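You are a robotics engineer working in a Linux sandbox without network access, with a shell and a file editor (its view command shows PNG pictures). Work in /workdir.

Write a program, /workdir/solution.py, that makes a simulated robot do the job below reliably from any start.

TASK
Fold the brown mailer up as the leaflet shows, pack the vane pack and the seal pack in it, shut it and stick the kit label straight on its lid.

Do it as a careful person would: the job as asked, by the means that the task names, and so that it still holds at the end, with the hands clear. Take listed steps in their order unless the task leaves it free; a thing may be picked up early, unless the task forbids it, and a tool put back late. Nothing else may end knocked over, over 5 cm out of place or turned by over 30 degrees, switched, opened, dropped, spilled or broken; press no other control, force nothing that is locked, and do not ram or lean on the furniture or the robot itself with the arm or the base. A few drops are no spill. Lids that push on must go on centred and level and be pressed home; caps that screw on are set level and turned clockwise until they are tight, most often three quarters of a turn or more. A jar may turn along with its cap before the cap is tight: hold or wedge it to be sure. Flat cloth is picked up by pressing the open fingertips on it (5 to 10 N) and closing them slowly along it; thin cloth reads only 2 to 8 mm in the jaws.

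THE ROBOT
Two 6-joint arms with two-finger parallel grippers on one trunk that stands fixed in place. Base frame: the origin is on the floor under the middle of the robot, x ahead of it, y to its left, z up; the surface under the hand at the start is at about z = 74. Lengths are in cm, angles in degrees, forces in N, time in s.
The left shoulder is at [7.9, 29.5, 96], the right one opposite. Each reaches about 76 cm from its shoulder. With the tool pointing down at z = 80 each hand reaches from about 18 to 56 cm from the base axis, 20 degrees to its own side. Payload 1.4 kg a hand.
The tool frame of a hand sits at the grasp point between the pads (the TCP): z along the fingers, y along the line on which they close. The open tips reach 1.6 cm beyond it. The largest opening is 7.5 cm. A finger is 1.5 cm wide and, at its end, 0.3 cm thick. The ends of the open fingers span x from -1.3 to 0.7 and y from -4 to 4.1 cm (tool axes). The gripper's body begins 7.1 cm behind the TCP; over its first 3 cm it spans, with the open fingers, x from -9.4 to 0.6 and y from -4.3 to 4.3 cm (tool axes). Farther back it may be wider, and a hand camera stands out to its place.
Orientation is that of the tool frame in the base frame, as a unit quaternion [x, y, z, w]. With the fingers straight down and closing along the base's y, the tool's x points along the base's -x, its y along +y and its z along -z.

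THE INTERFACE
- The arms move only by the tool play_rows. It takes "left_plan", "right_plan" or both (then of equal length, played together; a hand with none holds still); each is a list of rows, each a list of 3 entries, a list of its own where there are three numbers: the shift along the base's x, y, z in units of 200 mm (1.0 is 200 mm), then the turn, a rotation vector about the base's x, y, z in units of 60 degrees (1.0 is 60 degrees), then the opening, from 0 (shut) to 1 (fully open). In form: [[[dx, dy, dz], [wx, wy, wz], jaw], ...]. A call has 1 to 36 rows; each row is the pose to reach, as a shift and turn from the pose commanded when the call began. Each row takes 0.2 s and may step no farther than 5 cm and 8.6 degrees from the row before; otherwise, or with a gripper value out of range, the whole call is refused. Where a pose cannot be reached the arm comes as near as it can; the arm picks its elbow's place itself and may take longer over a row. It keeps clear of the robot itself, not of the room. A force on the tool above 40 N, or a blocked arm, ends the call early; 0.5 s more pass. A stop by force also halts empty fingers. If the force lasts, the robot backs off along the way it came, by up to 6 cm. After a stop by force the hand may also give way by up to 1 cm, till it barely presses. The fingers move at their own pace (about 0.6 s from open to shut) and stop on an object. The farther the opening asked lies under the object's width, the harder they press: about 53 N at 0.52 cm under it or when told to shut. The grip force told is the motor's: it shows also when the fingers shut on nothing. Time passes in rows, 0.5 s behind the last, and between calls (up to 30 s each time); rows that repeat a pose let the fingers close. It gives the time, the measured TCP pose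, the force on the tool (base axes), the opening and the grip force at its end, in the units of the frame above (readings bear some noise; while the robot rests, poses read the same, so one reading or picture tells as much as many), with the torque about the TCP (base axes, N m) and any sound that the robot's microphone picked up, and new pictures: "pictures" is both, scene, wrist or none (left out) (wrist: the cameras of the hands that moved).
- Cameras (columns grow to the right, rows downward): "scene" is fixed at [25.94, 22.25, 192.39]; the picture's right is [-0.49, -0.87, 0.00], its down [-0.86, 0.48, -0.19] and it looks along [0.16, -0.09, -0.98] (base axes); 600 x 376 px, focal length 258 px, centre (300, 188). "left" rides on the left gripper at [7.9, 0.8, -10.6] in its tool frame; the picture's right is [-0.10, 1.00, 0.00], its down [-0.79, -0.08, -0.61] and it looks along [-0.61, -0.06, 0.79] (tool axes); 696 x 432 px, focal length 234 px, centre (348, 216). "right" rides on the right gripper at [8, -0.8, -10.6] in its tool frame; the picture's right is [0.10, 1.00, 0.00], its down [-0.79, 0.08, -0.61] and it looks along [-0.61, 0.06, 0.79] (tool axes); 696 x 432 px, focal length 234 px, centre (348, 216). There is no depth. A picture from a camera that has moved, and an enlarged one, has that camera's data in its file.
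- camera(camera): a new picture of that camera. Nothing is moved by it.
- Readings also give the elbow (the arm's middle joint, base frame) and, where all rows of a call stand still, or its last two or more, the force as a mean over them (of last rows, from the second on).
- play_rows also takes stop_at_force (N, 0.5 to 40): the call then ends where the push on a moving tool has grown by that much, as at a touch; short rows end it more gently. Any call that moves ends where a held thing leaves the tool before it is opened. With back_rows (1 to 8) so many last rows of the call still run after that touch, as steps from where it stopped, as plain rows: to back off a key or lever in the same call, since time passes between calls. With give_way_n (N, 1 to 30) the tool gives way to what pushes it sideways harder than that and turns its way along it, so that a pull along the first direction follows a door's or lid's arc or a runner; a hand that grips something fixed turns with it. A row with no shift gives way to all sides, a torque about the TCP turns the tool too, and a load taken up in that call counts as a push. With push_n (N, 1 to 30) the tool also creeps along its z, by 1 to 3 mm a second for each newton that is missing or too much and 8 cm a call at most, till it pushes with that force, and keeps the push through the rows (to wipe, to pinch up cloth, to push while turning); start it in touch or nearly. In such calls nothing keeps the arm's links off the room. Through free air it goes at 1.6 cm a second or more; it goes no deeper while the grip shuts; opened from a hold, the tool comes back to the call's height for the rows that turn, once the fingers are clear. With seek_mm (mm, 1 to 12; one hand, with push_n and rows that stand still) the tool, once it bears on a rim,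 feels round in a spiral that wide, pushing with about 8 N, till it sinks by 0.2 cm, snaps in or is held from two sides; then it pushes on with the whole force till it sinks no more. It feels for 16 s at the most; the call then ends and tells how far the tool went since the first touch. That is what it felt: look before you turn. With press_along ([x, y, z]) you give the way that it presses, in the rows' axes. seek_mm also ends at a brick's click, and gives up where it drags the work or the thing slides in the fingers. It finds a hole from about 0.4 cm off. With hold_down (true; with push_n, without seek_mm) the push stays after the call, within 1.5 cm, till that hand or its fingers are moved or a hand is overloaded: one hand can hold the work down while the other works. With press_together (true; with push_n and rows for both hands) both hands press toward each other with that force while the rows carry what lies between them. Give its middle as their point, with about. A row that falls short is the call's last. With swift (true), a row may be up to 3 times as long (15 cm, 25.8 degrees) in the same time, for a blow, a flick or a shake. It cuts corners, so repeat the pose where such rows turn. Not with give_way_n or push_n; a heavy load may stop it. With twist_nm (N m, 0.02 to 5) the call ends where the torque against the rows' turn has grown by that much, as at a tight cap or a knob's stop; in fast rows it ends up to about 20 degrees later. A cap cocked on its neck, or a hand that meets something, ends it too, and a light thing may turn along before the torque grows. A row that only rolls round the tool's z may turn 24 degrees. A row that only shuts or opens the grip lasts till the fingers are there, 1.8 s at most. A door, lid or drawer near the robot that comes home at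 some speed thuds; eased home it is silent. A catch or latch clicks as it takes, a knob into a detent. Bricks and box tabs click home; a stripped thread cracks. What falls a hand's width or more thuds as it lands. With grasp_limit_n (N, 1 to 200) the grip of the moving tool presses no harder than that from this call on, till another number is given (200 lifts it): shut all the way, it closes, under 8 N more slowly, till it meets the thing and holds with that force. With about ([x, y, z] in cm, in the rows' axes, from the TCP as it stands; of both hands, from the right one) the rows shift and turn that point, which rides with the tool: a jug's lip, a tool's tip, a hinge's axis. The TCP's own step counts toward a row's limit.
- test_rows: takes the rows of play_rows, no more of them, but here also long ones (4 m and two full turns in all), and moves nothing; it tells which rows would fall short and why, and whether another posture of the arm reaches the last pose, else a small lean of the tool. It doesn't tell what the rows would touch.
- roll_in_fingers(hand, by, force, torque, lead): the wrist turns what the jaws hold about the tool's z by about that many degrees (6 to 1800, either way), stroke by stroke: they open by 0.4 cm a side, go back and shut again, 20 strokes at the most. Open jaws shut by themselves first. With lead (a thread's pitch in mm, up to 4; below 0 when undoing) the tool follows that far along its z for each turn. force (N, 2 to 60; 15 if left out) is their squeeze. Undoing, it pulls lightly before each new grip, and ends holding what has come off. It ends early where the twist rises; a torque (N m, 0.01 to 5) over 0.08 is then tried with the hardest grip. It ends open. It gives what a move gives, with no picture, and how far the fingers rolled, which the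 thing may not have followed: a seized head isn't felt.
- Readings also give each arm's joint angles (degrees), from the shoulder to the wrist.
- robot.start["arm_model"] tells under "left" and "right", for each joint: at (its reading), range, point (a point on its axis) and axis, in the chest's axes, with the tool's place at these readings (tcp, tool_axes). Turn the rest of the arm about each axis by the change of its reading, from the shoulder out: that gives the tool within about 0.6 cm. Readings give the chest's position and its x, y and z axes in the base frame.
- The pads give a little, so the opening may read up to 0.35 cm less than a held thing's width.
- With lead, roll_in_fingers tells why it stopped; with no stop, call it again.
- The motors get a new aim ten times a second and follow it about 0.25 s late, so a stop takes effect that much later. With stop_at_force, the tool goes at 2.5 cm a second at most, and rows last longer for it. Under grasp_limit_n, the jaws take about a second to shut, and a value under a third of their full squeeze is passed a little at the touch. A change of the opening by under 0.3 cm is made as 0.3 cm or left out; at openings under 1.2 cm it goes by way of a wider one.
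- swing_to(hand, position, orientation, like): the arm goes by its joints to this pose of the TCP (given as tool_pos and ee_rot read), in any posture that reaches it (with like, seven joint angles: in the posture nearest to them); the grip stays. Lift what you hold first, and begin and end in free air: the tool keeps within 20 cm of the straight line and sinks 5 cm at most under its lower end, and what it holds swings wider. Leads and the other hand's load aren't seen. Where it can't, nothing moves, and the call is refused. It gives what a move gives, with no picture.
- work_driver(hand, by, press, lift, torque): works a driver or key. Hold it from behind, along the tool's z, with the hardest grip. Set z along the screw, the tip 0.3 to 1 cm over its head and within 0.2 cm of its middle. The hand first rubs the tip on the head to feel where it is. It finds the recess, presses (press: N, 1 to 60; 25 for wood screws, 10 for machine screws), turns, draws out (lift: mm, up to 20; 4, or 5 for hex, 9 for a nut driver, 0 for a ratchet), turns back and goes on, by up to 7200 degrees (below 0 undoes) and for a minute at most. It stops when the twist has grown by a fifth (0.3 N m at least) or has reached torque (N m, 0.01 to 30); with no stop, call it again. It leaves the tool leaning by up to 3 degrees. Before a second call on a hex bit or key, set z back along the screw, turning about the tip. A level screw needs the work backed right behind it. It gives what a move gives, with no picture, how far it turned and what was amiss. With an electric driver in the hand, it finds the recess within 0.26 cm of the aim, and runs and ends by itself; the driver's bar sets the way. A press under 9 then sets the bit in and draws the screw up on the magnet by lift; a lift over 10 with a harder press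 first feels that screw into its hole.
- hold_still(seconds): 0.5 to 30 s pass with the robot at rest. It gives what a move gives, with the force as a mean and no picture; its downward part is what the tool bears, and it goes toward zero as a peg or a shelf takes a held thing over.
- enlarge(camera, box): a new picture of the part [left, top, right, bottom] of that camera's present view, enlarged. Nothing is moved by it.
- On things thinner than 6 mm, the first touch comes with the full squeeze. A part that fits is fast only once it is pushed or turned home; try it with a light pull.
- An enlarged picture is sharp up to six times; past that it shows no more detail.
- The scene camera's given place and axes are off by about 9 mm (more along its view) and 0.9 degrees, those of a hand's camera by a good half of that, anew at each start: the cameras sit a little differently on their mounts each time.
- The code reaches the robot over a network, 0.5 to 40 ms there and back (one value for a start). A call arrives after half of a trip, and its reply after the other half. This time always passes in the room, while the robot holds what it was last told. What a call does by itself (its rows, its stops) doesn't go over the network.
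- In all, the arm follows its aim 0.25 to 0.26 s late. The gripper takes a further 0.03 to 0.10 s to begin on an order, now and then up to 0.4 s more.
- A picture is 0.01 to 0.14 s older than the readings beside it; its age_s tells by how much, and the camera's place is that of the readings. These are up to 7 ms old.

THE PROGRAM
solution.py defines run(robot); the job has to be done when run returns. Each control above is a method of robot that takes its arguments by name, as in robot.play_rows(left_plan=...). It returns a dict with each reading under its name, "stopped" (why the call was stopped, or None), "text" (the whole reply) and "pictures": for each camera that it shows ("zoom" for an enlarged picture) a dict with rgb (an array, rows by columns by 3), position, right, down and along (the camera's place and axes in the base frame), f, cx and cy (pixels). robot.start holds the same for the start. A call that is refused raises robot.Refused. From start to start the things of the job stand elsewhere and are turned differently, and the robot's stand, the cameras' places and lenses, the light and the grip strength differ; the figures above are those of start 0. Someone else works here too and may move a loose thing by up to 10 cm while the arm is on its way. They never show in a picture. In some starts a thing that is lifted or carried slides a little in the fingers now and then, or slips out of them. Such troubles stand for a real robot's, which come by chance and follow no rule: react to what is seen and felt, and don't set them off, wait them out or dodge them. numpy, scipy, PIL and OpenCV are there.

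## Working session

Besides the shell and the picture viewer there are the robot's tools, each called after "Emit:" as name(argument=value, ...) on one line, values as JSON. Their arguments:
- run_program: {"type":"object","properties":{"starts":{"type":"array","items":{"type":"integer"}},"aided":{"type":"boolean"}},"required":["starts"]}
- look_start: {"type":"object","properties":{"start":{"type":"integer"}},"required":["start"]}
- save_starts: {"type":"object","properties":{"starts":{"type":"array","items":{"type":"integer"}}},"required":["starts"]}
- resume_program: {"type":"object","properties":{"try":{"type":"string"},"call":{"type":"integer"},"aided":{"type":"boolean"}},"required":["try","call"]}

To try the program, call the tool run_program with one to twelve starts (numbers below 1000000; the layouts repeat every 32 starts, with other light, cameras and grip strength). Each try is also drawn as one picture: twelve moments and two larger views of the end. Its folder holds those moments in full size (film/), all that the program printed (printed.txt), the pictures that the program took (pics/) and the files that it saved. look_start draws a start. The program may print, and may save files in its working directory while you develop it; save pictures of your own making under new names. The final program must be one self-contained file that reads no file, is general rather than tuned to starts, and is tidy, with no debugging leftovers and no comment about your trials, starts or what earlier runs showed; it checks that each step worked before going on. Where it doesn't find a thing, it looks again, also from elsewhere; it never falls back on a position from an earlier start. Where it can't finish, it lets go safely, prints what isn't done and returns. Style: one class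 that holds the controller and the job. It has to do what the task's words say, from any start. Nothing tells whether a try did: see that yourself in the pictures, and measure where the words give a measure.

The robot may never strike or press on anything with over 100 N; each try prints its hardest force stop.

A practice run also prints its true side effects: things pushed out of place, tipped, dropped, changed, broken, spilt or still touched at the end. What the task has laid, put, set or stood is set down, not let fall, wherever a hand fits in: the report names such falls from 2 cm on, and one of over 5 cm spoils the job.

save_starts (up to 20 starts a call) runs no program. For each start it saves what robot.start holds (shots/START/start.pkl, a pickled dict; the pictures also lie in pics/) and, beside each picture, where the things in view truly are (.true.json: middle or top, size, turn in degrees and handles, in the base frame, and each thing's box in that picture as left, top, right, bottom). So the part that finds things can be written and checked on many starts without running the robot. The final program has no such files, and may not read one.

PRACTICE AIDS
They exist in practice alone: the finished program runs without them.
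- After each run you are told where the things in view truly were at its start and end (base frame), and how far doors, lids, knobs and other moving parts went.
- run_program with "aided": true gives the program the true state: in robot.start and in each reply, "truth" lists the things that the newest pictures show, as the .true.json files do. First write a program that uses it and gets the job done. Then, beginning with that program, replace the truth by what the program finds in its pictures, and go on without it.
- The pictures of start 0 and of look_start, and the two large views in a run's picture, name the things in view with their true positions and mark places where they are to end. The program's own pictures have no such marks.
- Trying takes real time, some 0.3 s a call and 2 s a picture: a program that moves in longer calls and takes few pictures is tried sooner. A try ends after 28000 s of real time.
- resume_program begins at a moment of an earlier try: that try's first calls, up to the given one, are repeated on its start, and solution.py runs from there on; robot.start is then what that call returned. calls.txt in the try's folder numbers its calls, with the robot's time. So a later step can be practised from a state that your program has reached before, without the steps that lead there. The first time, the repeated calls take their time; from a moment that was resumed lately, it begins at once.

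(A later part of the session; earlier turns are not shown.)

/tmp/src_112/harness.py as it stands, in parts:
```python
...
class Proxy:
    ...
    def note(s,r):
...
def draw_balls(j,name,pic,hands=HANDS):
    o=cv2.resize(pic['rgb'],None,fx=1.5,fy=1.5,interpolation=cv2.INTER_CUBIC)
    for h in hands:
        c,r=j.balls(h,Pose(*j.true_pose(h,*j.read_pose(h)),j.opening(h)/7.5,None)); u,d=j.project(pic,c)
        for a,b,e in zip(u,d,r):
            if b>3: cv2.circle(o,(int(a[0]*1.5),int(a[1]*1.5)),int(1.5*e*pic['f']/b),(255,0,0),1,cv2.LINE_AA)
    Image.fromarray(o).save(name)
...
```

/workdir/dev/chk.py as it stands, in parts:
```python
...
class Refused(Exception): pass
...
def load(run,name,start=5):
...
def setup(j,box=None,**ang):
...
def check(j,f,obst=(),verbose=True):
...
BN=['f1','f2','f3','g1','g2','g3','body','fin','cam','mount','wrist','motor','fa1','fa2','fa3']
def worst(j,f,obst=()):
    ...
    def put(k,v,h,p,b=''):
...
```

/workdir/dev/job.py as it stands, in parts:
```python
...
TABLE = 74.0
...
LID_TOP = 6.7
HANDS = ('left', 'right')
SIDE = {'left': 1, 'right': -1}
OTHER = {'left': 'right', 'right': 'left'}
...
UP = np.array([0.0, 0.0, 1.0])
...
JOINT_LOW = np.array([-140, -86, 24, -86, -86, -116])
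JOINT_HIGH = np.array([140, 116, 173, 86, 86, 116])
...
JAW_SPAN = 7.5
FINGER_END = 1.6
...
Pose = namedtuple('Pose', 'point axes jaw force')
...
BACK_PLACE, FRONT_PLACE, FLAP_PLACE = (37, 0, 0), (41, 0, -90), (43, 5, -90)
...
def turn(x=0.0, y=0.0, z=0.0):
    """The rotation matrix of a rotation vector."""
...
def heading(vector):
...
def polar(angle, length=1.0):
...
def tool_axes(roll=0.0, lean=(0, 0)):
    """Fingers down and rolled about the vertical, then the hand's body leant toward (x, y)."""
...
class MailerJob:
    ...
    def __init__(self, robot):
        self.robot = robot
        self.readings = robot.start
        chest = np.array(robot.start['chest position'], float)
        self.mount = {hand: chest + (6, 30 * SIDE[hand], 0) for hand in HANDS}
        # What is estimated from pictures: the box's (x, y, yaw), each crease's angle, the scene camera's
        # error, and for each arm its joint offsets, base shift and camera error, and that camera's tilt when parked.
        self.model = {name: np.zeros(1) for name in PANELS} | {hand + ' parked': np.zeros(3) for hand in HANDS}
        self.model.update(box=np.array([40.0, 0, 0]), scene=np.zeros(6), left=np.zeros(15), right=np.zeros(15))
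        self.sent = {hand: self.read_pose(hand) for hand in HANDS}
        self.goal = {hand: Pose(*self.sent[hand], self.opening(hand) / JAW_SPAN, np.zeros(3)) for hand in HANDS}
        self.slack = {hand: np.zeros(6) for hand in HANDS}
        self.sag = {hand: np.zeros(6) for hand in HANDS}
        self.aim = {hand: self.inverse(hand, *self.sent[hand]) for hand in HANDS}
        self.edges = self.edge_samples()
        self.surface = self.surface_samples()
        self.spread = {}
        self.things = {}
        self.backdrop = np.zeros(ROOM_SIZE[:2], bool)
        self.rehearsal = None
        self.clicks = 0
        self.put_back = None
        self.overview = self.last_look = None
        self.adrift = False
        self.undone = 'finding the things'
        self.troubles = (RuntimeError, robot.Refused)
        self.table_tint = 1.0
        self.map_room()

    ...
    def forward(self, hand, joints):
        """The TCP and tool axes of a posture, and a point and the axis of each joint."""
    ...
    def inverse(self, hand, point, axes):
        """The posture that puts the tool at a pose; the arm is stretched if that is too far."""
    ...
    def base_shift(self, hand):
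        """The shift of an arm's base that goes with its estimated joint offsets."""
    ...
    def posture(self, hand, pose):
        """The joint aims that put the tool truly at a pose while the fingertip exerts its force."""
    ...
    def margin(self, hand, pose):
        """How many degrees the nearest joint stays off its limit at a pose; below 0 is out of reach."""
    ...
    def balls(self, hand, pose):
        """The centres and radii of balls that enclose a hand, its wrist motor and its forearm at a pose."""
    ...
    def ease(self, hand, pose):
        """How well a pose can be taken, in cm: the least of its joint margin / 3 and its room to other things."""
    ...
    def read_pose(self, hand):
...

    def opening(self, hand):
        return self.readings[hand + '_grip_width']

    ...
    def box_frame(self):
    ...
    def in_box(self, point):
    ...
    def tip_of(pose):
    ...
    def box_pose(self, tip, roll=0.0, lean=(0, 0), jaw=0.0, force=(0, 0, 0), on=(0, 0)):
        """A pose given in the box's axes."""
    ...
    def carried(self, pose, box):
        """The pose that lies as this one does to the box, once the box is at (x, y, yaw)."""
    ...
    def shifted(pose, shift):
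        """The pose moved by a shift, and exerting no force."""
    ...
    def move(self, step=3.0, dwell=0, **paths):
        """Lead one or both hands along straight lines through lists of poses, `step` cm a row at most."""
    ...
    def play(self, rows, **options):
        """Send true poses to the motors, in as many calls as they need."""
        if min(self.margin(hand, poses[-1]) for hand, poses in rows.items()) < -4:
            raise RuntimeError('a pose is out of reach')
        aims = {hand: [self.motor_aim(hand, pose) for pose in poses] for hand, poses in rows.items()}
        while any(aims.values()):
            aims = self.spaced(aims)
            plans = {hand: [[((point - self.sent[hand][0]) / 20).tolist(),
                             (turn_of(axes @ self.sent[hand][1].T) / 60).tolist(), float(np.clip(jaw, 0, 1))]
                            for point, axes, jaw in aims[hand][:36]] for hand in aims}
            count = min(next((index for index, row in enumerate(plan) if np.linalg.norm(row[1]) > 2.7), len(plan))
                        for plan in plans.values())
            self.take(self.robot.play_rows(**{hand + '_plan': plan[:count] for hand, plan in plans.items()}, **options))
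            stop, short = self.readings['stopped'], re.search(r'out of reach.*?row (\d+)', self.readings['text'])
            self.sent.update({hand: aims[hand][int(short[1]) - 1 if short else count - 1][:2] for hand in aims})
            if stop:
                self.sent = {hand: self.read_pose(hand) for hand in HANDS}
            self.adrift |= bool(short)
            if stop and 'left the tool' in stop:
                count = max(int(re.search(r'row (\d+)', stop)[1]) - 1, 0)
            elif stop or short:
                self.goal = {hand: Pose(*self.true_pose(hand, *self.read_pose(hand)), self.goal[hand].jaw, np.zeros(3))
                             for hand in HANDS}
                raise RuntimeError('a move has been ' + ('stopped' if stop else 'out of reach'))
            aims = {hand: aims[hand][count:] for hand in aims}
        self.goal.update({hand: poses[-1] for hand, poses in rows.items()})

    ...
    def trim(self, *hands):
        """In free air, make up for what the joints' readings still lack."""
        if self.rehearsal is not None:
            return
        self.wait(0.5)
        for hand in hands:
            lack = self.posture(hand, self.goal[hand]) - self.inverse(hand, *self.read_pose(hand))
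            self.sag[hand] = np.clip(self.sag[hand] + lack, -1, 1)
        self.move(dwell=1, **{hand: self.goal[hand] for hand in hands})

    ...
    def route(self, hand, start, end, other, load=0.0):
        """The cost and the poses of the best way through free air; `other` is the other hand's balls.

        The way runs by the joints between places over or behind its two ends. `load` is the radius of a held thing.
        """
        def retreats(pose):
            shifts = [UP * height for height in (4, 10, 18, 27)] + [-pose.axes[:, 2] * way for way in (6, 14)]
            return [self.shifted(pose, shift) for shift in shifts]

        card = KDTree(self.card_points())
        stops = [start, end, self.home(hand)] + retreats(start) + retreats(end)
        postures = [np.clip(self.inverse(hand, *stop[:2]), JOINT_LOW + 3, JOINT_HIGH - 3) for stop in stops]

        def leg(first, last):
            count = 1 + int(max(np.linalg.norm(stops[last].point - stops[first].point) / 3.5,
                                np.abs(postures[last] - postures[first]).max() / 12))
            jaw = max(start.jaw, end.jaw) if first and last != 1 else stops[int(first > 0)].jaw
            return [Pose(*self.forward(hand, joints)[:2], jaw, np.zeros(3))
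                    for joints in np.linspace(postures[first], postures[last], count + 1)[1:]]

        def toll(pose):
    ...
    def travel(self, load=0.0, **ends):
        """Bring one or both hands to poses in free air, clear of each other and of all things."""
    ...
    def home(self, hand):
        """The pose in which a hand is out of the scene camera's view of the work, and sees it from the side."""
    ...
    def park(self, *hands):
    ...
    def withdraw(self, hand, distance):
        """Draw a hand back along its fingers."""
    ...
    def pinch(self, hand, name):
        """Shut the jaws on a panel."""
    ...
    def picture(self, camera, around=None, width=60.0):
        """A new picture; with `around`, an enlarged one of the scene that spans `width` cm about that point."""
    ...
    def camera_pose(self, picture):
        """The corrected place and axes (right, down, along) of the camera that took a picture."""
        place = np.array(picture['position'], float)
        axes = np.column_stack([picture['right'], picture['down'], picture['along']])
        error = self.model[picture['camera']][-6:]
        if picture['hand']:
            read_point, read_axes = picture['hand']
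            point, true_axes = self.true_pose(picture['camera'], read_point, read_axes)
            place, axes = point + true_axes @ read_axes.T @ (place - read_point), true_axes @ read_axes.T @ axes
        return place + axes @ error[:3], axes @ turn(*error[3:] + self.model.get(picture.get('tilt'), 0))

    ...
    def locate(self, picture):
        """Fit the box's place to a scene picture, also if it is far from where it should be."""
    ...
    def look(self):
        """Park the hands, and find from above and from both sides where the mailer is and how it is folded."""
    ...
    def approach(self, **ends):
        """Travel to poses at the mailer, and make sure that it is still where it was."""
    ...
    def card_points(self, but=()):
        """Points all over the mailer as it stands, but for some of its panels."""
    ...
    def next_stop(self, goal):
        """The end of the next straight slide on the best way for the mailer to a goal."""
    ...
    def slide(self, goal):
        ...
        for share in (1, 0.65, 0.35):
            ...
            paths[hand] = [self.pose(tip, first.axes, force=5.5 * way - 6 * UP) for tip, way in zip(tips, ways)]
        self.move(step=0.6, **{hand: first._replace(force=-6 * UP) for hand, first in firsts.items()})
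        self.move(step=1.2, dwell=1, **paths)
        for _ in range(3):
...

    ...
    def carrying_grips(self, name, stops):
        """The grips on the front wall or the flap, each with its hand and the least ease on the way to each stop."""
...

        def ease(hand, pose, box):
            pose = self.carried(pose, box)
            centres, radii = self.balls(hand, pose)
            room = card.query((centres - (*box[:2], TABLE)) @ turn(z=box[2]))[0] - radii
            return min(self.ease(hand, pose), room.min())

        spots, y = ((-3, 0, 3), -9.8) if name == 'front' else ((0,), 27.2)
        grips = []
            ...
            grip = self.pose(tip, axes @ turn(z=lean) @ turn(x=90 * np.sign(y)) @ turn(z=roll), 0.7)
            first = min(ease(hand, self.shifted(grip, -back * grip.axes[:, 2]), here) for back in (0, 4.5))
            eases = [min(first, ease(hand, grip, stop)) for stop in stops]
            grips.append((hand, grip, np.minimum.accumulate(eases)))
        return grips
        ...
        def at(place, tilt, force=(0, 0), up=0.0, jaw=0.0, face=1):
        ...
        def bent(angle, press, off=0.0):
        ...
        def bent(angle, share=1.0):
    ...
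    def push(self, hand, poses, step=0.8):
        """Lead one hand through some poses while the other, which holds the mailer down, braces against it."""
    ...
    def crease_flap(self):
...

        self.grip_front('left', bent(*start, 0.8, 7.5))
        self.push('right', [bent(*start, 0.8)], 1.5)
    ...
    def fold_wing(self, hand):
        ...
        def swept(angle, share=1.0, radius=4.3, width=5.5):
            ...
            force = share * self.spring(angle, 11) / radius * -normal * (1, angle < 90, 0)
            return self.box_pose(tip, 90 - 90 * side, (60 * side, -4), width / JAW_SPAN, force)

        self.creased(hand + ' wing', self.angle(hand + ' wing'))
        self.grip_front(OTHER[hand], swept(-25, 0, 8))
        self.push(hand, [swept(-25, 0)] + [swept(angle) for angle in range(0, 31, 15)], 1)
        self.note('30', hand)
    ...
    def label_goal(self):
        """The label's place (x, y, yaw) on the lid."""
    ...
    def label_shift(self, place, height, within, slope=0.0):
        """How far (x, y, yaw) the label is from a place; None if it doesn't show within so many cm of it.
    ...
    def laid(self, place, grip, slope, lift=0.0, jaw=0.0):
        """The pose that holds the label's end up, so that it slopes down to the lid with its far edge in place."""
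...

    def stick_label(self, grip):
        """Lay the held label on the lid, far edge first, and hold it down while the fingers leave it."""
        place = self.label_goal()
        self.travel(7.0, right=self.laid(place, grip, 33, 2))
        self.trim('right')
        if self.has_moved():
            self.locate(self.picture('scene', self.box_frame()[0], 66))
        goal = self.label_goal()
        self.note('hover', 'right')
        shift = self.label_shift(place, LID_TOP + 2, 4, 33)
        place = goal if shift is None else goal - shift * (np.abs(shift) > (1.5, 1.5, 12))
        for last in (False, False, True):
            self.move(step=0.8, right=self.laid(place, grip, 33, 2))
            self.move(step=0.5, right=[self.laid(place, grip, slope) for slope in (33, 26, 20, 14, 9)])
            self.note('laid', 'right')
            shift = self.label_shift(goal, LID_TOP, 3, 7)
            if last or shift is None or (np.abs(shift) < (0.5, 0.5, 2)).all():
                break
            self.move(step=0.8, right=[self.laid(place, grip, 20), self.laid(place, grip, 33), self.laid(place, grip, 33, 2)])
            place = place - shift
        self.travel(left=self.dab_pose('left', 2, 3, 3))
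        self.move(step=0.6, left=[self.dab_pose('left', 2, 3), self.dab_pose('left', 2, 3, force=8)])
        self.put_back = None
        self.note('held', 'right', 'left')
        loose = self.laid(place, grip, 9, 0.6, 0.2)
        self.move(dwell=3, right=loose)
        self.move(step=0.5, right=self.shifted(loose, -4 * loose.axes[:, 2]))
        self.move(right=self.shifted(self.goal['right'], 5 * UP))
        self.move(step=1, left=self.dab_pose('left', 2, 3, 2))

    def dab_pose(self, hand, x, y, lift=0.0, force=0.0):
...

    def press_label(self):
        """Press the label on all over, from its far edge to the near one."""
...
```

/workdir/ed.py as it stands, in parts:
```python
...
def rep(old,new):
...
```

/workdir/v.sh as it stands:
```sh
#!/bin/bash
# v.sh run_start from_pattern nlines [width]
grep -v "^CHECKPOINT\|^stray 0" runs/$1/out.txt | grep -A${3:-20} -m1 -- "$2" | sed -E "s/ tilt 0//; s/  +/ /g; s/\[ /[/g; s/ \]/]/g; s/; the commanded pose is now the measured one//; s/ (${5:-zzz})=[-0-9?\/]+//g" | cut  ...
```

```bash
cd /workdir && cat > /tmp/e.py <<'E'
from ed import *
rep("""        self.move(step=0.6, **{hand: first._replace(force=-6 * UP) for hand, first in firsts.items()})
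""","""        self.move(step=0.5, **{hand: [first, first._replace(force=-6 * UP)] for hand, first in firsts.items()})
""")
put('''
    def true_pose(self, hand, joints):
        """Where the tool truly is when the motors read a posture."""
        point, axes = self.forward(hand, joints + self.model[hand][:6])[:2]
        return point + self.base_shift(hand), axes

    def fingertip(self, hand):
        """The true place of the point midway between the ends of the fingers."""
        point, axes = self.true_pose(hand, self.read_posture(hand))
        return point + FINGER_END * axes[:, 2]
''')
rep('''    def opening(self, hand):''','''    def read_posture(self, hand):
        return self.inverse(hand, *self.read_pose(hand))

    def opening(self, hand):''')
rep("""                self.goal = {hand: Pose(*self.true_pose(hand, *self.read_pose(hand)), self.goal[hand].jaw, np.zeros(3))
                             for hand in HANDS}""","""                self.goal = {hand: Pose(*self.true_pose(hand, self.read_posture(hand)), pose.jaw, np.zeros(3))
                             for hand, pose in self.goal.items()}""")
rep("self.posture(hand, self.goal[hand]) - self.inverse(hand, *self.read_pose(hand))","self.posture(hand, self.goal[hand]) - self.read_posture(hand)")
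rep("self.aim = {hand: self.inverse(hand, *self.sent[hand]) for hand in HANDS}","self.aim = {hand: self.read_posture(hand) for hand in HANDS}")
rep("""            read_point, read_axes = picture['hand']
            point, true_axes = self.true_pose(picture['camera'], read_point, read_axes)
""","""            hand, (read_point, read_axes) = picture['camera'], picture['hand']
            point, true_axes = self.true_pose(hand, self.inverse(hand, read_point, read_axes))
""")
rep("""        The way runs by the joints between places over or behind its two ends. `load` is the radius of a held thing.
        \"\"\"
        def retreats(pose):
            shifts = [UP * height for height in (4, 10, 18, 27)] + [-pose.axes[:, 2] * way for way in (6, 14)]
            return [self.shifted(pose, shift) for shift in shifts]

        card = KDTree(self.card_points())
        stops = [start, end, self.home(hand)] + retreats(start) + retreats(end)
        postures = [np.clip(self.inverse(hand, *stop[:2]), JOINT_LOW + 3, JOINT_HIGH - 3) for stop in stops]
""","""        The way runs by the joints between places near its two ends. `load` is the radius of a held thing.
        \"\"\"
        def retreats(pose):
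            shifts = [UP * height for height in (4, 10, 18, 27)] + [-pose.axes[:, 2] * way for way in (6, 14)]
            away = polar(heading(pose.point - card.data[card.data[:, 2].argsort()[-200:]].mean(0)), 8)
            return [self.shifted(pose, shift) for shift in shifts + [(*away, 3)]]

        card = KDTree(self.card_points())
        stops = [self.shifted(start, 0), end, self.home(hand)] + retreats(start) + retreats(end)
        postures = [np.clip(self.posture(hand, stop), JOINT_LOW + 2, JOINT_HIGH - 2) for stop in stops]
""")
rep("""            return [Pose(*self.forward(hand, joints)[:2], jaw, np.zeros(3))""","""            return [Pose(*self.true_pose(hand, joints), jaw, np.zeros(3))""")
rep("""        def ease(hand, pose, box):
            pose = self.carried(pose, box)
            centres, radii = self.balls(hand, pose)
            room = card.query((centres - (*box[:2], TABLE)) @ turn(z=box[2]))[0] - radii
            return min(self.ease(hand, pose), room.min())
""","""        def ease(hand, grip, box, back):
            pose = self.carried(self.shifted(grip, -back * grip.axes[:, 2]), box)
            centres, radii = self.balls(hand, pose)
            room = card.query((centres - (*box[:2], TABLE)) @ turn(z=box[2]))[0] - radii
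            return min(self.ease(hand, pose), room.min())
""")
rep("""            first = min(ease(hand, self.shifted(grip, -back * grip.axes[:, 2]), here) for back in (0, 4.5))
            eases = [min(first, ease(hand, grip, stop)) for stop in stops]
            grips.append((hand, grip, np.minimum.accumulate(eases)))""","""            eases = [min(ease(hand, grip, box, back) for back in (0, 4.5)) for box in (here, *stops)]
            grips.append((hand, grip, np.minimum.accumulate(eases)[1:]))""")
put('''
    def grip_front(self, hand, other, low=False):
        """Pinch the front wall at a hand's own end and press it down, while the other hand goes to a pose.

        The hand leans over the side wall; if `low`, so far that its wrist stays clear of the bent flap.
        """
        side, (x, z, lean) = -SIDE[hand], (4.8, 4.55, 48) if low else (6, 4.3, 35)
        grip = self.box_pose((x * side, -6.15, z), 90 + 90 * side, (lean * side, 0), 0.6)
        self.approach(**{hand: self.shifted(grip, -4.5 * grip.axes[:, 2]), OTHER[hand]: other})
        self.move(step=1.5, **{hand: grip})
        self.pinch(hand, 'front')
        self.move(step=0.5, **{hand: grip._replace(jaw=0.0, force=-14 * UP)})
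''')
rep("self.grip_front('left', bent(*start, 0.8, 7.5))","self.grip_front('left', bent(*start, 0.8, 7.5), low=True)")
rep("self.grip_front(OTHER[hand], swept(-25, 0, 8))","self.grip_front(OTHER[hand], swept(-25, 0, 8), low=True)")
rep("self.push(hand, [swept(-25, 0)] + [swept(angle) for angle in range(0, 31, 15)], 1)","self.push(hand, [swept(-25, 0, 4.7)] + [swept(angle, 1, 4.7) for angle in range(0, 31, 15)], 1)")
rep("(60 * side, -4), width / JAW_SPAN, force)","(54 * side, -4), width / JAW_SPAN, force)")
rep('''    def stick_label(self, grip):''','''    def follow_box(self):
        """Find the shut mailer again from above, with the hands where they are; return the label's place on it."""
        if self.rehearsal is None:
            self.locate(self.picture('scene', self.box_frame()[0], 44))
        return self.label_goal()

    def lay_label(self, grip):
        """Lay the held label on the lid, far edge first, and anew while it lies askew; return the place aimed at."""
        place = self.label_goal()
        self.travel(7.0, right=self.laid(place, grip, 33, 2))
        self.trim('right')
        self.note('hover', 'right')
        shift = self.label_shift(place, LID_TOP + 2, 4, 33)
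        error = 0 if shift is None else shift * (np.abs(shift) > (1.5, 1.5, 12))
        for tries_left in range(3, -1, -1):
            place = self.follow_box() - error
            self.move(step=0.8, right=self.laid(place, grip, 33, 2))
            self.move(step=0.5, right=[self.laid(place, grip, slope) for slope in (33, 26, 20, 14, 9)])
            self.note('laid', 'right')
            goal = self.follow_box()
            shift = self.label_shift(goal, LID_TOP, 3, 7)
            if not tries_left or shift is None or (np.abs(shift) < (0.6, 0.6, 2.5)).all():
                break
            error = goal + shift - place
            self.dab(-5.5, 0, 10)
            self.move(step=0.6, right=[self.laid(place, grip, *rise) for rise in ((20, 0), (33, 0), (40, 1), (33, 3))])
            self.note('peeled', 'right', 'left')
            self.move(step=0.6, left=[self.dab_pose(-5.5, 0, lift) for lift in (0, 3)])
            self.park('left')
        return place

    def stick_label(self, grip):''')
put('''
    def stick_label(self, grip):
        """Lay the held label on the lid, and hold it down while the fingers leave it."""
        loose = self.laid(self.lay_label(grip), grip, 9, 0.6, 0.2)
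        self.dab(2, 3, 8)
        self.put_back = None
        self.note('held', 'right', 'left')
        self.move(dwell=3, right=loose)
        self.move(step=0.5, right=self.shifted(loose, -4 * loose.axes[:, 2]))
        self.move(right=self.shifted(self.goal['right'], 5 * UP))
        self.move(step=1, left=self.dab_pose(2, 3, 2))

    def dab_pose(self, x, y, lift=0.0, force=0.0):
        """The left fingertip on or over a point of the shut lid."""
        origin, axes = self.box_frame()
        return self.pose(origin + axes @ (x, y, LID_TOP + lift), tool_axes(0, (-5, 25)), force=-force * UP)

    def press_label(self):
        """Press the label on all over, from its far edge to the near one."""
        self.travel(left=self.dab_pose(2, 4.2, 2))
        for y in np.linspace(4.4, -4.1, 7):
            self.move(step=0.8, left=[self.dab_pose(x, y, *press) for x in (2, -0.6, 4.6)
                                      for press in ((1.2, 0), (0, 0), (0, 8), (0, 8), (0, 0), (1.2, 0))])
        self.withdraw('left', 5)
        self.look()
        self.check(self.is_labelled(1.0), 'it does not lie straight')

    def is_labelled(self, within=2.5):
        return self.label_shift(self.label_goal(), LID_TOP, within) is not None
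''')
rep('''    def press_label(self):''','''    def dab(self, x, y, force):
        """Bring the left fingertip down on a point of the shut lid."""
        self.travel(left=self.dab_pose(x, y, 3))
        self.move(step=0.6, left=[self.dab_pose(x, y), self.dab_pose(x, y, force=force)])

    def press_label(self):''')
E
PYTHONPATH=. python /tmp/e.py; sed -i 's/j.true_pose(h,\*j.read_pose(h))/j.true_pose(h,j.read_posture(h))/' src/harness.py; python mk.py && python lint.py; grep -n "true_pose" src/*.py dev/stages.py | cut -c1-120; cat > /tmp/t.py <<'E'
import sys; sys.path.insert(0,'/workdir/dev')
from chk import *
for run,st,box in((112,1,(40,0,-89)),(108,8,(41,3,-84)),(98,4,(40,0,-84)),(112,9,(40,0,-90)),(112,3,(36,-2,-90)),(108,13,(41,-2,-90))):
    j=load(run,'left_wing',st); j.model['box']=np.array(box,float)
    print(run,st,worst(j,partial(j.fold_wing,'right'),('flap',)))
print(worst(j,partial(j.fold_wing,'left'),('flap',)))
j.model['box']=np.array(FLAP_PLACE,float); setup(j,flap=12); print(worst(j,j.crease_flap))
j=load(112,'look22',9)
goal=np.array((39,4,-102.))
stops=list(np.linspace(j.model['box'],j.next_stop(goal),4)[1:]); 
G=j.carrying_grips('front',stops); G.sort(key=lambda g:-g[2].min())
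for h,g,e in G[:3]: print(h,j.in_box(j.tip_of(g)),e)
h,g,e=G[0]
def trace(a,b):
    cost,path=j.route(h,a,b,j.balls(OTHER[h],j.goal[OTHER[h]])); T=KDTree(j.card_points()); print('cost',cost)
    for p in [a]+path[:9]:
        c,r=j.balls(h,p); v=T.query(c)[0]-r; print(j.in_box(j.tip_of(p)).round(1),round(v.min(),1),BN[v.argmin()],j.posture(h,p).round(),round(j.margin(h,p)))
g=j.carried(g,stops[-1]); j.model['box']=stops[-1]; o=j.shifted(g,-4.5*g.axes[:,2]); j.goal[h]=o
trace(o,j.home(h))
E
python /tmp/t.py
```

```text
undefined attrs set()
undefined names set()
unused set() set()
long lines [100, 436, 659, 859, 900, 935, 978, 1280, 1328, 1340, 1409, 1468, 1490, 1546, 1557, 1559, 1579, 1598, 1644, 1646, 1809, 1815]
src/b_motion.py:36:    def true_pose(self, hand, joints):
src/b_motion.py:87:        point, axes = self.true_pose(hand, self.read_posture(hand))
src/b_motion.py:171:                self.goal = {hand: Pose(*self.true_pose(hand, self.read_posture(hand)), pose.jaw, np
src/b_motion.py:234:            return [Pose(*self.true_pose(hand, joints), jaw, np.zeros(3))
src/c_vision.py:31:            point, true_axes = self.true_pose(hand, self.inverse(hand, read_point, read_axes))
src/harness.py:56:        c,r=j.balls(h,Pose(*j.true_pose(h,j.read_posture(h)),j.opening(h)/7.5,None)); u,d=j.project(pi
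112 1 margin 9.6 r[ 5  5 12] | room 2.2 r[ 9  3 12]fin | card_l 2.8 l[-5 -6  5]motor | table 4.3 l[-5 -6  5]cam | gap 14.9 r[ 6  5 12]fin/g1 | card_r 3.6 r[ 5  5 12]cam
108 8 margin 7.5 r[ 5  6 12] | room 2.2 r[ 8  4 12]fin | card_l 2.9 l[-5 -6  5]motor | table 4.3 l[-5 -6  5]cam | gap 13.6 r[ 6  5 12]fin/g1 | card_r 3.5 r[ 5  5 12]cam
98 4 margin 13.1 r[ 5  6 12] | room 3.9 r[16 13 12]fin | card_l 3.0 l[-5 -6  5]motor | table 4.3 l[-5 -6  5]cam | gap 13.4 r[ 6  5 12]fin/g1 | card_r 3.7 r[ 5  5 12]cam
112 9 margin 10.1 r[ 5  5 12] | room 4.8 r[16 13 12]f3 | card_l 2.6 l[-5 -6  5]motor | table 4.3 l[-5 -6  5]cam | gap 15.0 r[ 6  5 12]fin/g1 | card_r 3.5 r[ 5  5 12]cam
112 3 margin 8.6 r[ 5  6 12] | room 3.2 r[12  4 12]fin | card_l 2.7 l[-5 -6  5]motor | table 4.3 l[-5 -6  5]cam | gap 15.3 r[ 6  5 12]fin/g1 | card_r 3.8 r[ 5  5 12]cam
108 13 margin 7.9 r[ 5  6 12] | room 2.5 r[16 13 12]motor | card_l 2.9 l[-5 -6  5]motor | table 4.3 l[-5 -6  5]cam | gap 14.3 r[ 6  5 12]fin/g1 | card_r 3.7 r[ 5  5 12]cam
margin -0.9 l[-5  5 12] | room 8.4 l[-16  13  12]motor | card_r 2.8 r[ 5 -6  5]motor | table 4.3 r[ 5 -6  5]cam | gap 12.8 l[-6  5 12]f1/fin | card_l 3.7 l[-5  5 12]cam
margin 31.0 r[ 3  2 19] | room 6.9 r[ 3 13 15]cam | table 4.3 l[-5 -6  5]cam | gap 9.3 l[-5 -6  5]fin/f2
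left [ 3.   -6.19  3.8 ] [1.74 1.74 1.33]
right [ 0.   -6.19  3.8 ] [0.92 0.92 0.92]
right [-3.   -6.19  3.8 ] [1.77 1.77 0.71]
cost 35.39805571536891
[ 3.  -6.2  8.3] 1.7 f3 [-54.  34.  93.  50.  -1.  48.] 36
[ 4.  -8.8  9.4] 2.8 f1 [-57.  30.  96.  51.  -1.  44.] 35
[  4.7 -11.3  10.4] 4.3 f1 [-61.  27.  98.  52.  -1.  41.] 34
[  5.2 -13.9  11.3] 6.6 f1 [-65.  24. 101.  52.  -1.  37.] 34
[  6.  -11.5  14.2] 7.8 f3 [-62.  25.  92.  59.  -1.  39.] 27
[ 6.4 -9.2 17.1] 6.0 f3 [-60.  26.  83.  65.  -1.  41.] 21
[ 6.3 -7.2 20.2] 4.7 f2 [-58.  28.  74.  71.  -1.  44.] 15
[ 5.8 -5.5 23.2] 3.7 f1 [-56.  29.  65.  78.  -1.  46.] 8
[ 4.9 -4.2 26.2] 5.0 f1 [-54.  30.  56.  84.  -1.  48.] 2
[ 0.1 -2.4 25.6] 3.8 f1 [-45.  28.  60.  83.   2.  48.] 3
```

```bash
cd /workdir && python mk.py x22 112:3 look26
```

```text
resume 112_start3 call 682
```

Emit:
resume_program(try="112_start3", call=682, aided=true)

```text
start 3: the program ran to its end; ended at 1355 s after 81 calls; force stops 0; side effects: none; picture: runs/113_start3/film.png
truly, at the start (base frame, cm): brown mailer middle [41.6, 1.1, 74.1], turned -24.0 degrees; vane pack middle [36.5, 34.0, 74.9], turned -152.0 degrees; brown mailer inside top [41.8, 1.5, 74.3], turned -24.0 degrees; seal pack middle [53.9, 39.1, 74.8], turned -122.0 degrees; kit label middle [29.6, -37.2, 81.5], turned -76.0 degrees; label feeder middle [32.8, -36.4, 77.7], turned -76.0 degrees; brown mailer left back ear middle [34.2, 14.6, 74.1], turned to 0.0 degrees (shut 90.0, open 0.0); brown mailer left inner wall middle [23.2, 9.3, 74.1], turned to 0.0 degrees (shut 90.0, open 0.0); brown mailer left wall top middle [26.4, 7.9, 74.1], turned to 0.0 degrees (shut 90.0, open 0.0); brown mailer left lid wing middle [39.0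, 22.8, 74.1], turned to 0.0 degrees (shut 90.0, open 0.0); brown mailer left outer wall middle [29.7, 6.4, 74.1], turned to 0.0 degrees (shut 90.0, open 0.0); brown mailer back wall middle [45.4, 9.7, 74.1], turned to -0.0 degrees (shut 90.0, open 0.0); brown mailer left front ear middle [26.7, -2.4, 74.1], turned to -0.0 degrees (shut 90.0, open 0.0); brown mailer lid middle [49.2, 18.2, 74.1], turned to -0.0 degrees (shut 90.0, open 0.0); brown mailer tuck flap middle [52.8, 26.3, 74.1], turned to -0.0 degrees (shut 90.0, open 0.0); brown mailer front wall middle [37.8, -7.4, 74.1], turned to 0.0 degrees (shut 90.0, open 0.0)
truly, at the end (base frame, cm): brown mailer middle [43.4, 9.3, 74.1], turned -65.0 degrees; kit label middle [44.5, 7.5, 80.6], turned -64.0 degrees; label feeder middle [32.8, -36.4, 77.7], turned -76.0 degrees; brown mailer left wall top middle [39.3, 17.9, 80.7], turned to 81.6 degrees (shut 90.0, open 0.0); brown mailer left outer wall middle [39.1, 18.2, 77.4], turned to 89.6 degrees (shut 90.0, open 0.0); brown mailer left inner wall middle [39.4, 17.6, 77.5], turned to 97.7 degrees (shut 90.0, open 0.0); brown mailer left lid wing middle [39.8, 16.9, 78.0], turned to 99.3 degrees (shut 90.0, open 0.0); brown mailer lid middle [43.4, 9.3, 80.4], turned to 91.0 degrees (shut 90.0, open 0.0); brown mailer back wall middle [48.9, 11.9, 77.4], turned to 91.2 degrees (shut 90.0, open 0.0); brown mailer tuck flap middle [38.0, 6.8, 77.3], turned to 88.6 degrees (shut 90.0, open 0.0); brown mailer front wall middle [37.8, 6.7, 77.4], turned to 89.2 degrees (shut 90.0, open 0.0)
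truly, parts that move: brown mailer left back ear turns from 90 (shut) to 0 (open) degrees: 0 at the start, -32.2 to 150 on the way, 89.6 at the end; brown mailer left inner wall turns from 90 (shut) to 0 (open) degrees: 0 at the start, 0 to 109.2 on the way, 97.7 at the end; brown mailer left wall top turns from 90 (shut) to 0 (open) degrees: 0 at the start, 0 to 92.4 on the way, 81.6 at the end; brown mailer left lid wing turns from 90 (shut) to 0 (open) degrees: 0 at the start, 0 to 172 on the way, 99.3 at the end; brown mailer left outer wall turns from 90 (shut) to 0 (open) degrees: 0 at the start, 0 to 90.4 on the way, 89.6 at the end; brown mailer back wall turns from 90 (shut) to 0 (open) degrees: -0 at the start, -0 to 147.9 on the way, 91.2 at the end; brown mailer left front ear turns from 90 (shut) to 0 (open) degrees: -0 at the start, -32.8 to 172 on the way, 89.6 at the end; brown mailer lid turns from 90 (shut) to 0 (open) degrees: -0 at the start, -41.2 to 91.5 on the way, 91 at the end
```

```bash
cd /workdir; ./v.sh 113_start3 "===== sticking" 60 190 "lw|rw|flap|lt|li|rt|ri"
```

```text
===== sticking the label on clock 1199
label scene [-1.9 -2.3 89.36] 0.13978729868308337
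label left [-1.4 -1.2 88.36] 0.11999966621423719
label right [-0. -4. -2.14] 0.1840960885664506
plan ((45, 90), 30, np.int64(90))
here [43.33 9.1 -64.36] 5.7
label scene [0.1 0. 0.] 0.9717910772469531
1214 #696 pinched lid=92 box [43.4, 9.3] -65.0 r [37.5 -36.01 8.86] want [37.76 -36.3 7.6] F [2.76 -1.88 2.7] w 0.0
1225 #701 hover lid=92 box [43.4, 9.3] -65.0 r [4.46 -2.09 13.19] want [4.4 -2.02 13.36] F [-0.63 0.08 -0.4] w 0.0
label scene [-1.07 0.41 4.86] 0.5809074398486216
1230 #706 laid lid=92 box [43.4, 9.3] -65.0 r [4.42 -3.24 8.03] want [4.4 -3.29 8.04] F [0.29 -4.47 4.6] w 0.0
label scene [-0.65 0.67 4.88] 0.8698953263121836
1239 #712 peeled lid=92 box [43.4, 9.3] -65.0 r [4.43 -1.96 14.28] want [4.41 -2. 14.36] F [-0.26 2.01 -1.2] w 0.0 l [-5.76 -0.27 6.28] want [-5.5 -0. 6.7] F [-0.88 -0.69 9.9] w 0.0
1248 #718 laid lid=91 box [43.4, 9.3] -65.0 r [5.01 -3.03 8.09] want [4.99 -3.18 8.04] F [0.41 -0.53 1.2] w 0.0
label scene [0.35 0.07 0.35] 0.8717967715474664
1255 #723 held lid=91 box [43.4, 9.3] -65.0 r [5.02 -3. 8.09] want [5. -3.15 8.04] F [0.55 -0.93 1.3] w 0.0 l [1.83 2.93 6.54] want [2. 3. 6.7] F [2.47 4.91 9.5] w 0.0
LOOK 27 #734 box [43.3 9.1 -64.5] err [-0.1 -0.2 0.5] lid=88/91
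label scene [0.2 -0.1 0.45] 0.9499839438647701
LOOK 28 #759 box [43.3 9.1 -64.5] err [-0.1 -0.2 0.5] lid=88/91
label scene [0.2 -0.1 -0.03] 0.9483763022684969
1355 #763 END lid=91 box [43.4, 9.3] -65.0
real 166 cpu 16
```

```bash
cd /workdir && python - <<'E'
import glob,re
for f in sorted(glob.glob('runs/09[89]_start*/out.txt')+glob.glob('runs/1[01]*_start*/out.txt')):
    o=[]
    for l in open(f):
        if l.startswith('====='):
            step=l.split()[-4]; on=' side ' in l
            if on: o.append('\n '+f[5:-8]+' '+step[0])
        if 'heard: click' in l: o.append('C'*l.count('click'))
        m=re.search(r'#\d+ (dragged|pressed) ',l)
        if m:
            k=step[0]; o.append(m[1][0]+':'+'/'.join((re.search(r' '+k+x+r'=(-?\d+\??)',l) or [0,'-'])[1] for x in 'oti'))
    if o: print(' '.join(o),end='')
E
echo; ./v.sh 112_start3 "===== locking the left" 22 210 "lfe|rfe|lbe|rbe|flap|front|back|lid"
```

```text
 098_start0 l CC d:90/83/97 p:90/93/87 
 098_start0 r CC d:90/82/98 p:90/87/93
 098_start2 l CC d:90/82/97 p:90/93/87 
 098_start2 r CC d:90/83/97 p:90/89/90
 098_start4 l CC d:90/82/98 p:90/85/95 
 098_start4 r CC d:90/83/97 p:90/87/93
 108_start12 l CC d:90/82/98 p:90/88/91 
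 108_start12 r CC d:90/86/95 p:90/86/93
 108_start13 l CC d:90/81/99 p:90/86/93 
 108_start13 r CC d:90/84/96 p:90/89/90
 108_start8 l CC d:90/80/100 p:90/86/93 
 108_start8 r CC d:90/83/97 p:90/83/96
 112_start1 l d:90/79/101 CC d:90/82/98 p:90/93/87 
 112_start1 r CC d:90/82/98 p:90/90/90
 112_start2 l CC d:90/85/95 p:90/91/88 
 112_start2 r CC d:90/87/94 p:90/90/89
 112_start3 l CC d:90/82/98 p:90/82/97 
 112_start3 r CC d:90/83/97 p:90/93/87
 112_start9 l CC d:90/83/98 p:90/92/88 
 112_start9 r CC d:90/83/97 p:90/93/87
===== locking the left side clock 549
here [45.13 -5.99 -77.92] 5.0
558 #312 pinch front box [45.2, -5.7] -78.0 r [5.98 -6.22 4.24] want [6. -6.15 4.3] F [-0.05 -0.71 0.8] w 0.26
566 #317 caught box [45.2, -5.7] -78.0 l [-23.09 0.02 0.16] want [-23.6 0. 0.23] F [-2.51 7.39 -0.8] w 0.0
569 #319 47 lo=15 lt=14 li=13 box [45.3, -5.8] -79.0 l [-21.32 0.29 6.21] want [-21.3 -0. 6.66] F [-2.1 1.17 -1.1] w 0.0
577 #323 curled lo=3 lt=40 box [45.3, -5.8] -79.0 l [-23.33 -0.1 1.31] want [-23.17 0. 1.25] F [-0.8 1.5 2.6] w 0.0
588 #326 rolled lo=90 lt=92 li=70 box [45.5, -6.1] -80.0 l [-8.05 0.2 2.1] want [-8.6 0. 1.3] F [3.21 2.59 5.6] w 2.44
589 #328 1.2 lo=90 lt=69 li=106 box [45.5, -6.1] -80.0 l [-8.79 0.38 2.32] want [-9.3 0. 1.4] F [2. 1.21 2.2] w 1.22
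 >> stopped in row 8 (left hand): the held thing left the tool
593 #331 0.95 lo=90 lt=71 li=109 box [45.4, -6.0] -79.0 tilt 1 l [-9.14 0.14 2.42] want [-9.42 0. 2.7] F [1.86 1.03 -2.5] w 0.92
 >> heard: click, click
594 #333 dragged lo=90 lt=82 li=98 box [45.4, -6.0] -79.0 l [-9.15 -0.09 0.77] want [-9.42 0. 1.2] F [-0.56 0.73 6.] w 0.92
603 #337 pressed lo=90 lt=82 li=97 box [45.4, -6.0] -79.0 l [-8.21 0.18 8.22] want [-8.25 0. 8.06] F [0.73 0.56 -1.2] w 0.0
LOOK 12 #346 box [45.4 -6.1 -78.5] err [0.1 -0.3 0.5] lo=89/90 lt=89/82 li=90/97
===== turning in the right ears clock 619
here [45.4 -6.06 -78.46] -5.3
place [41. 2. -90.] 2.7
carry front left [3.73 3.73 3.51]
632 #352 pinch front lt=82 li=97 box [44.9, -6.0] -79.0 l [-2.81 -6.24 3.61] want [-3. -6.18 3.8] F [-0.08 0.12 0.9] w 0.2
LOOK 13 #361 box [40.6 2. -89.9] err [0.1 -0.2 0.1] lt=90/82 li=90/97
657 #366 pinch front lt=82 li=97 box [40.5, 2.2] -90.0 l [-5.92 -6.18 4.36] want [-6. -6.15 4.3] F [-1. 0.2 1.5] w 0.26
678 #377 ear lt=82 li=97 box [40.5, 2.3] -90.0 r [12.41 -3.11 1.18] want [12.31 -2.81 1.4] F [0.1 4.5 -4.1] w 0.0
700 #388 ear lt=82 li=97 rw=-2 box [40.5, 2.3] -90.0 r [12.53 2.68 1.24] want [12.31 2.81 1.4] F [-0. -1.5 1.8] w 0.0
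```

```bash
cd /workdir && python mk.py x22 && rm -rf /tmp/src_114 && cp -r src /tmp/src_114
```

```text
(no output)
```

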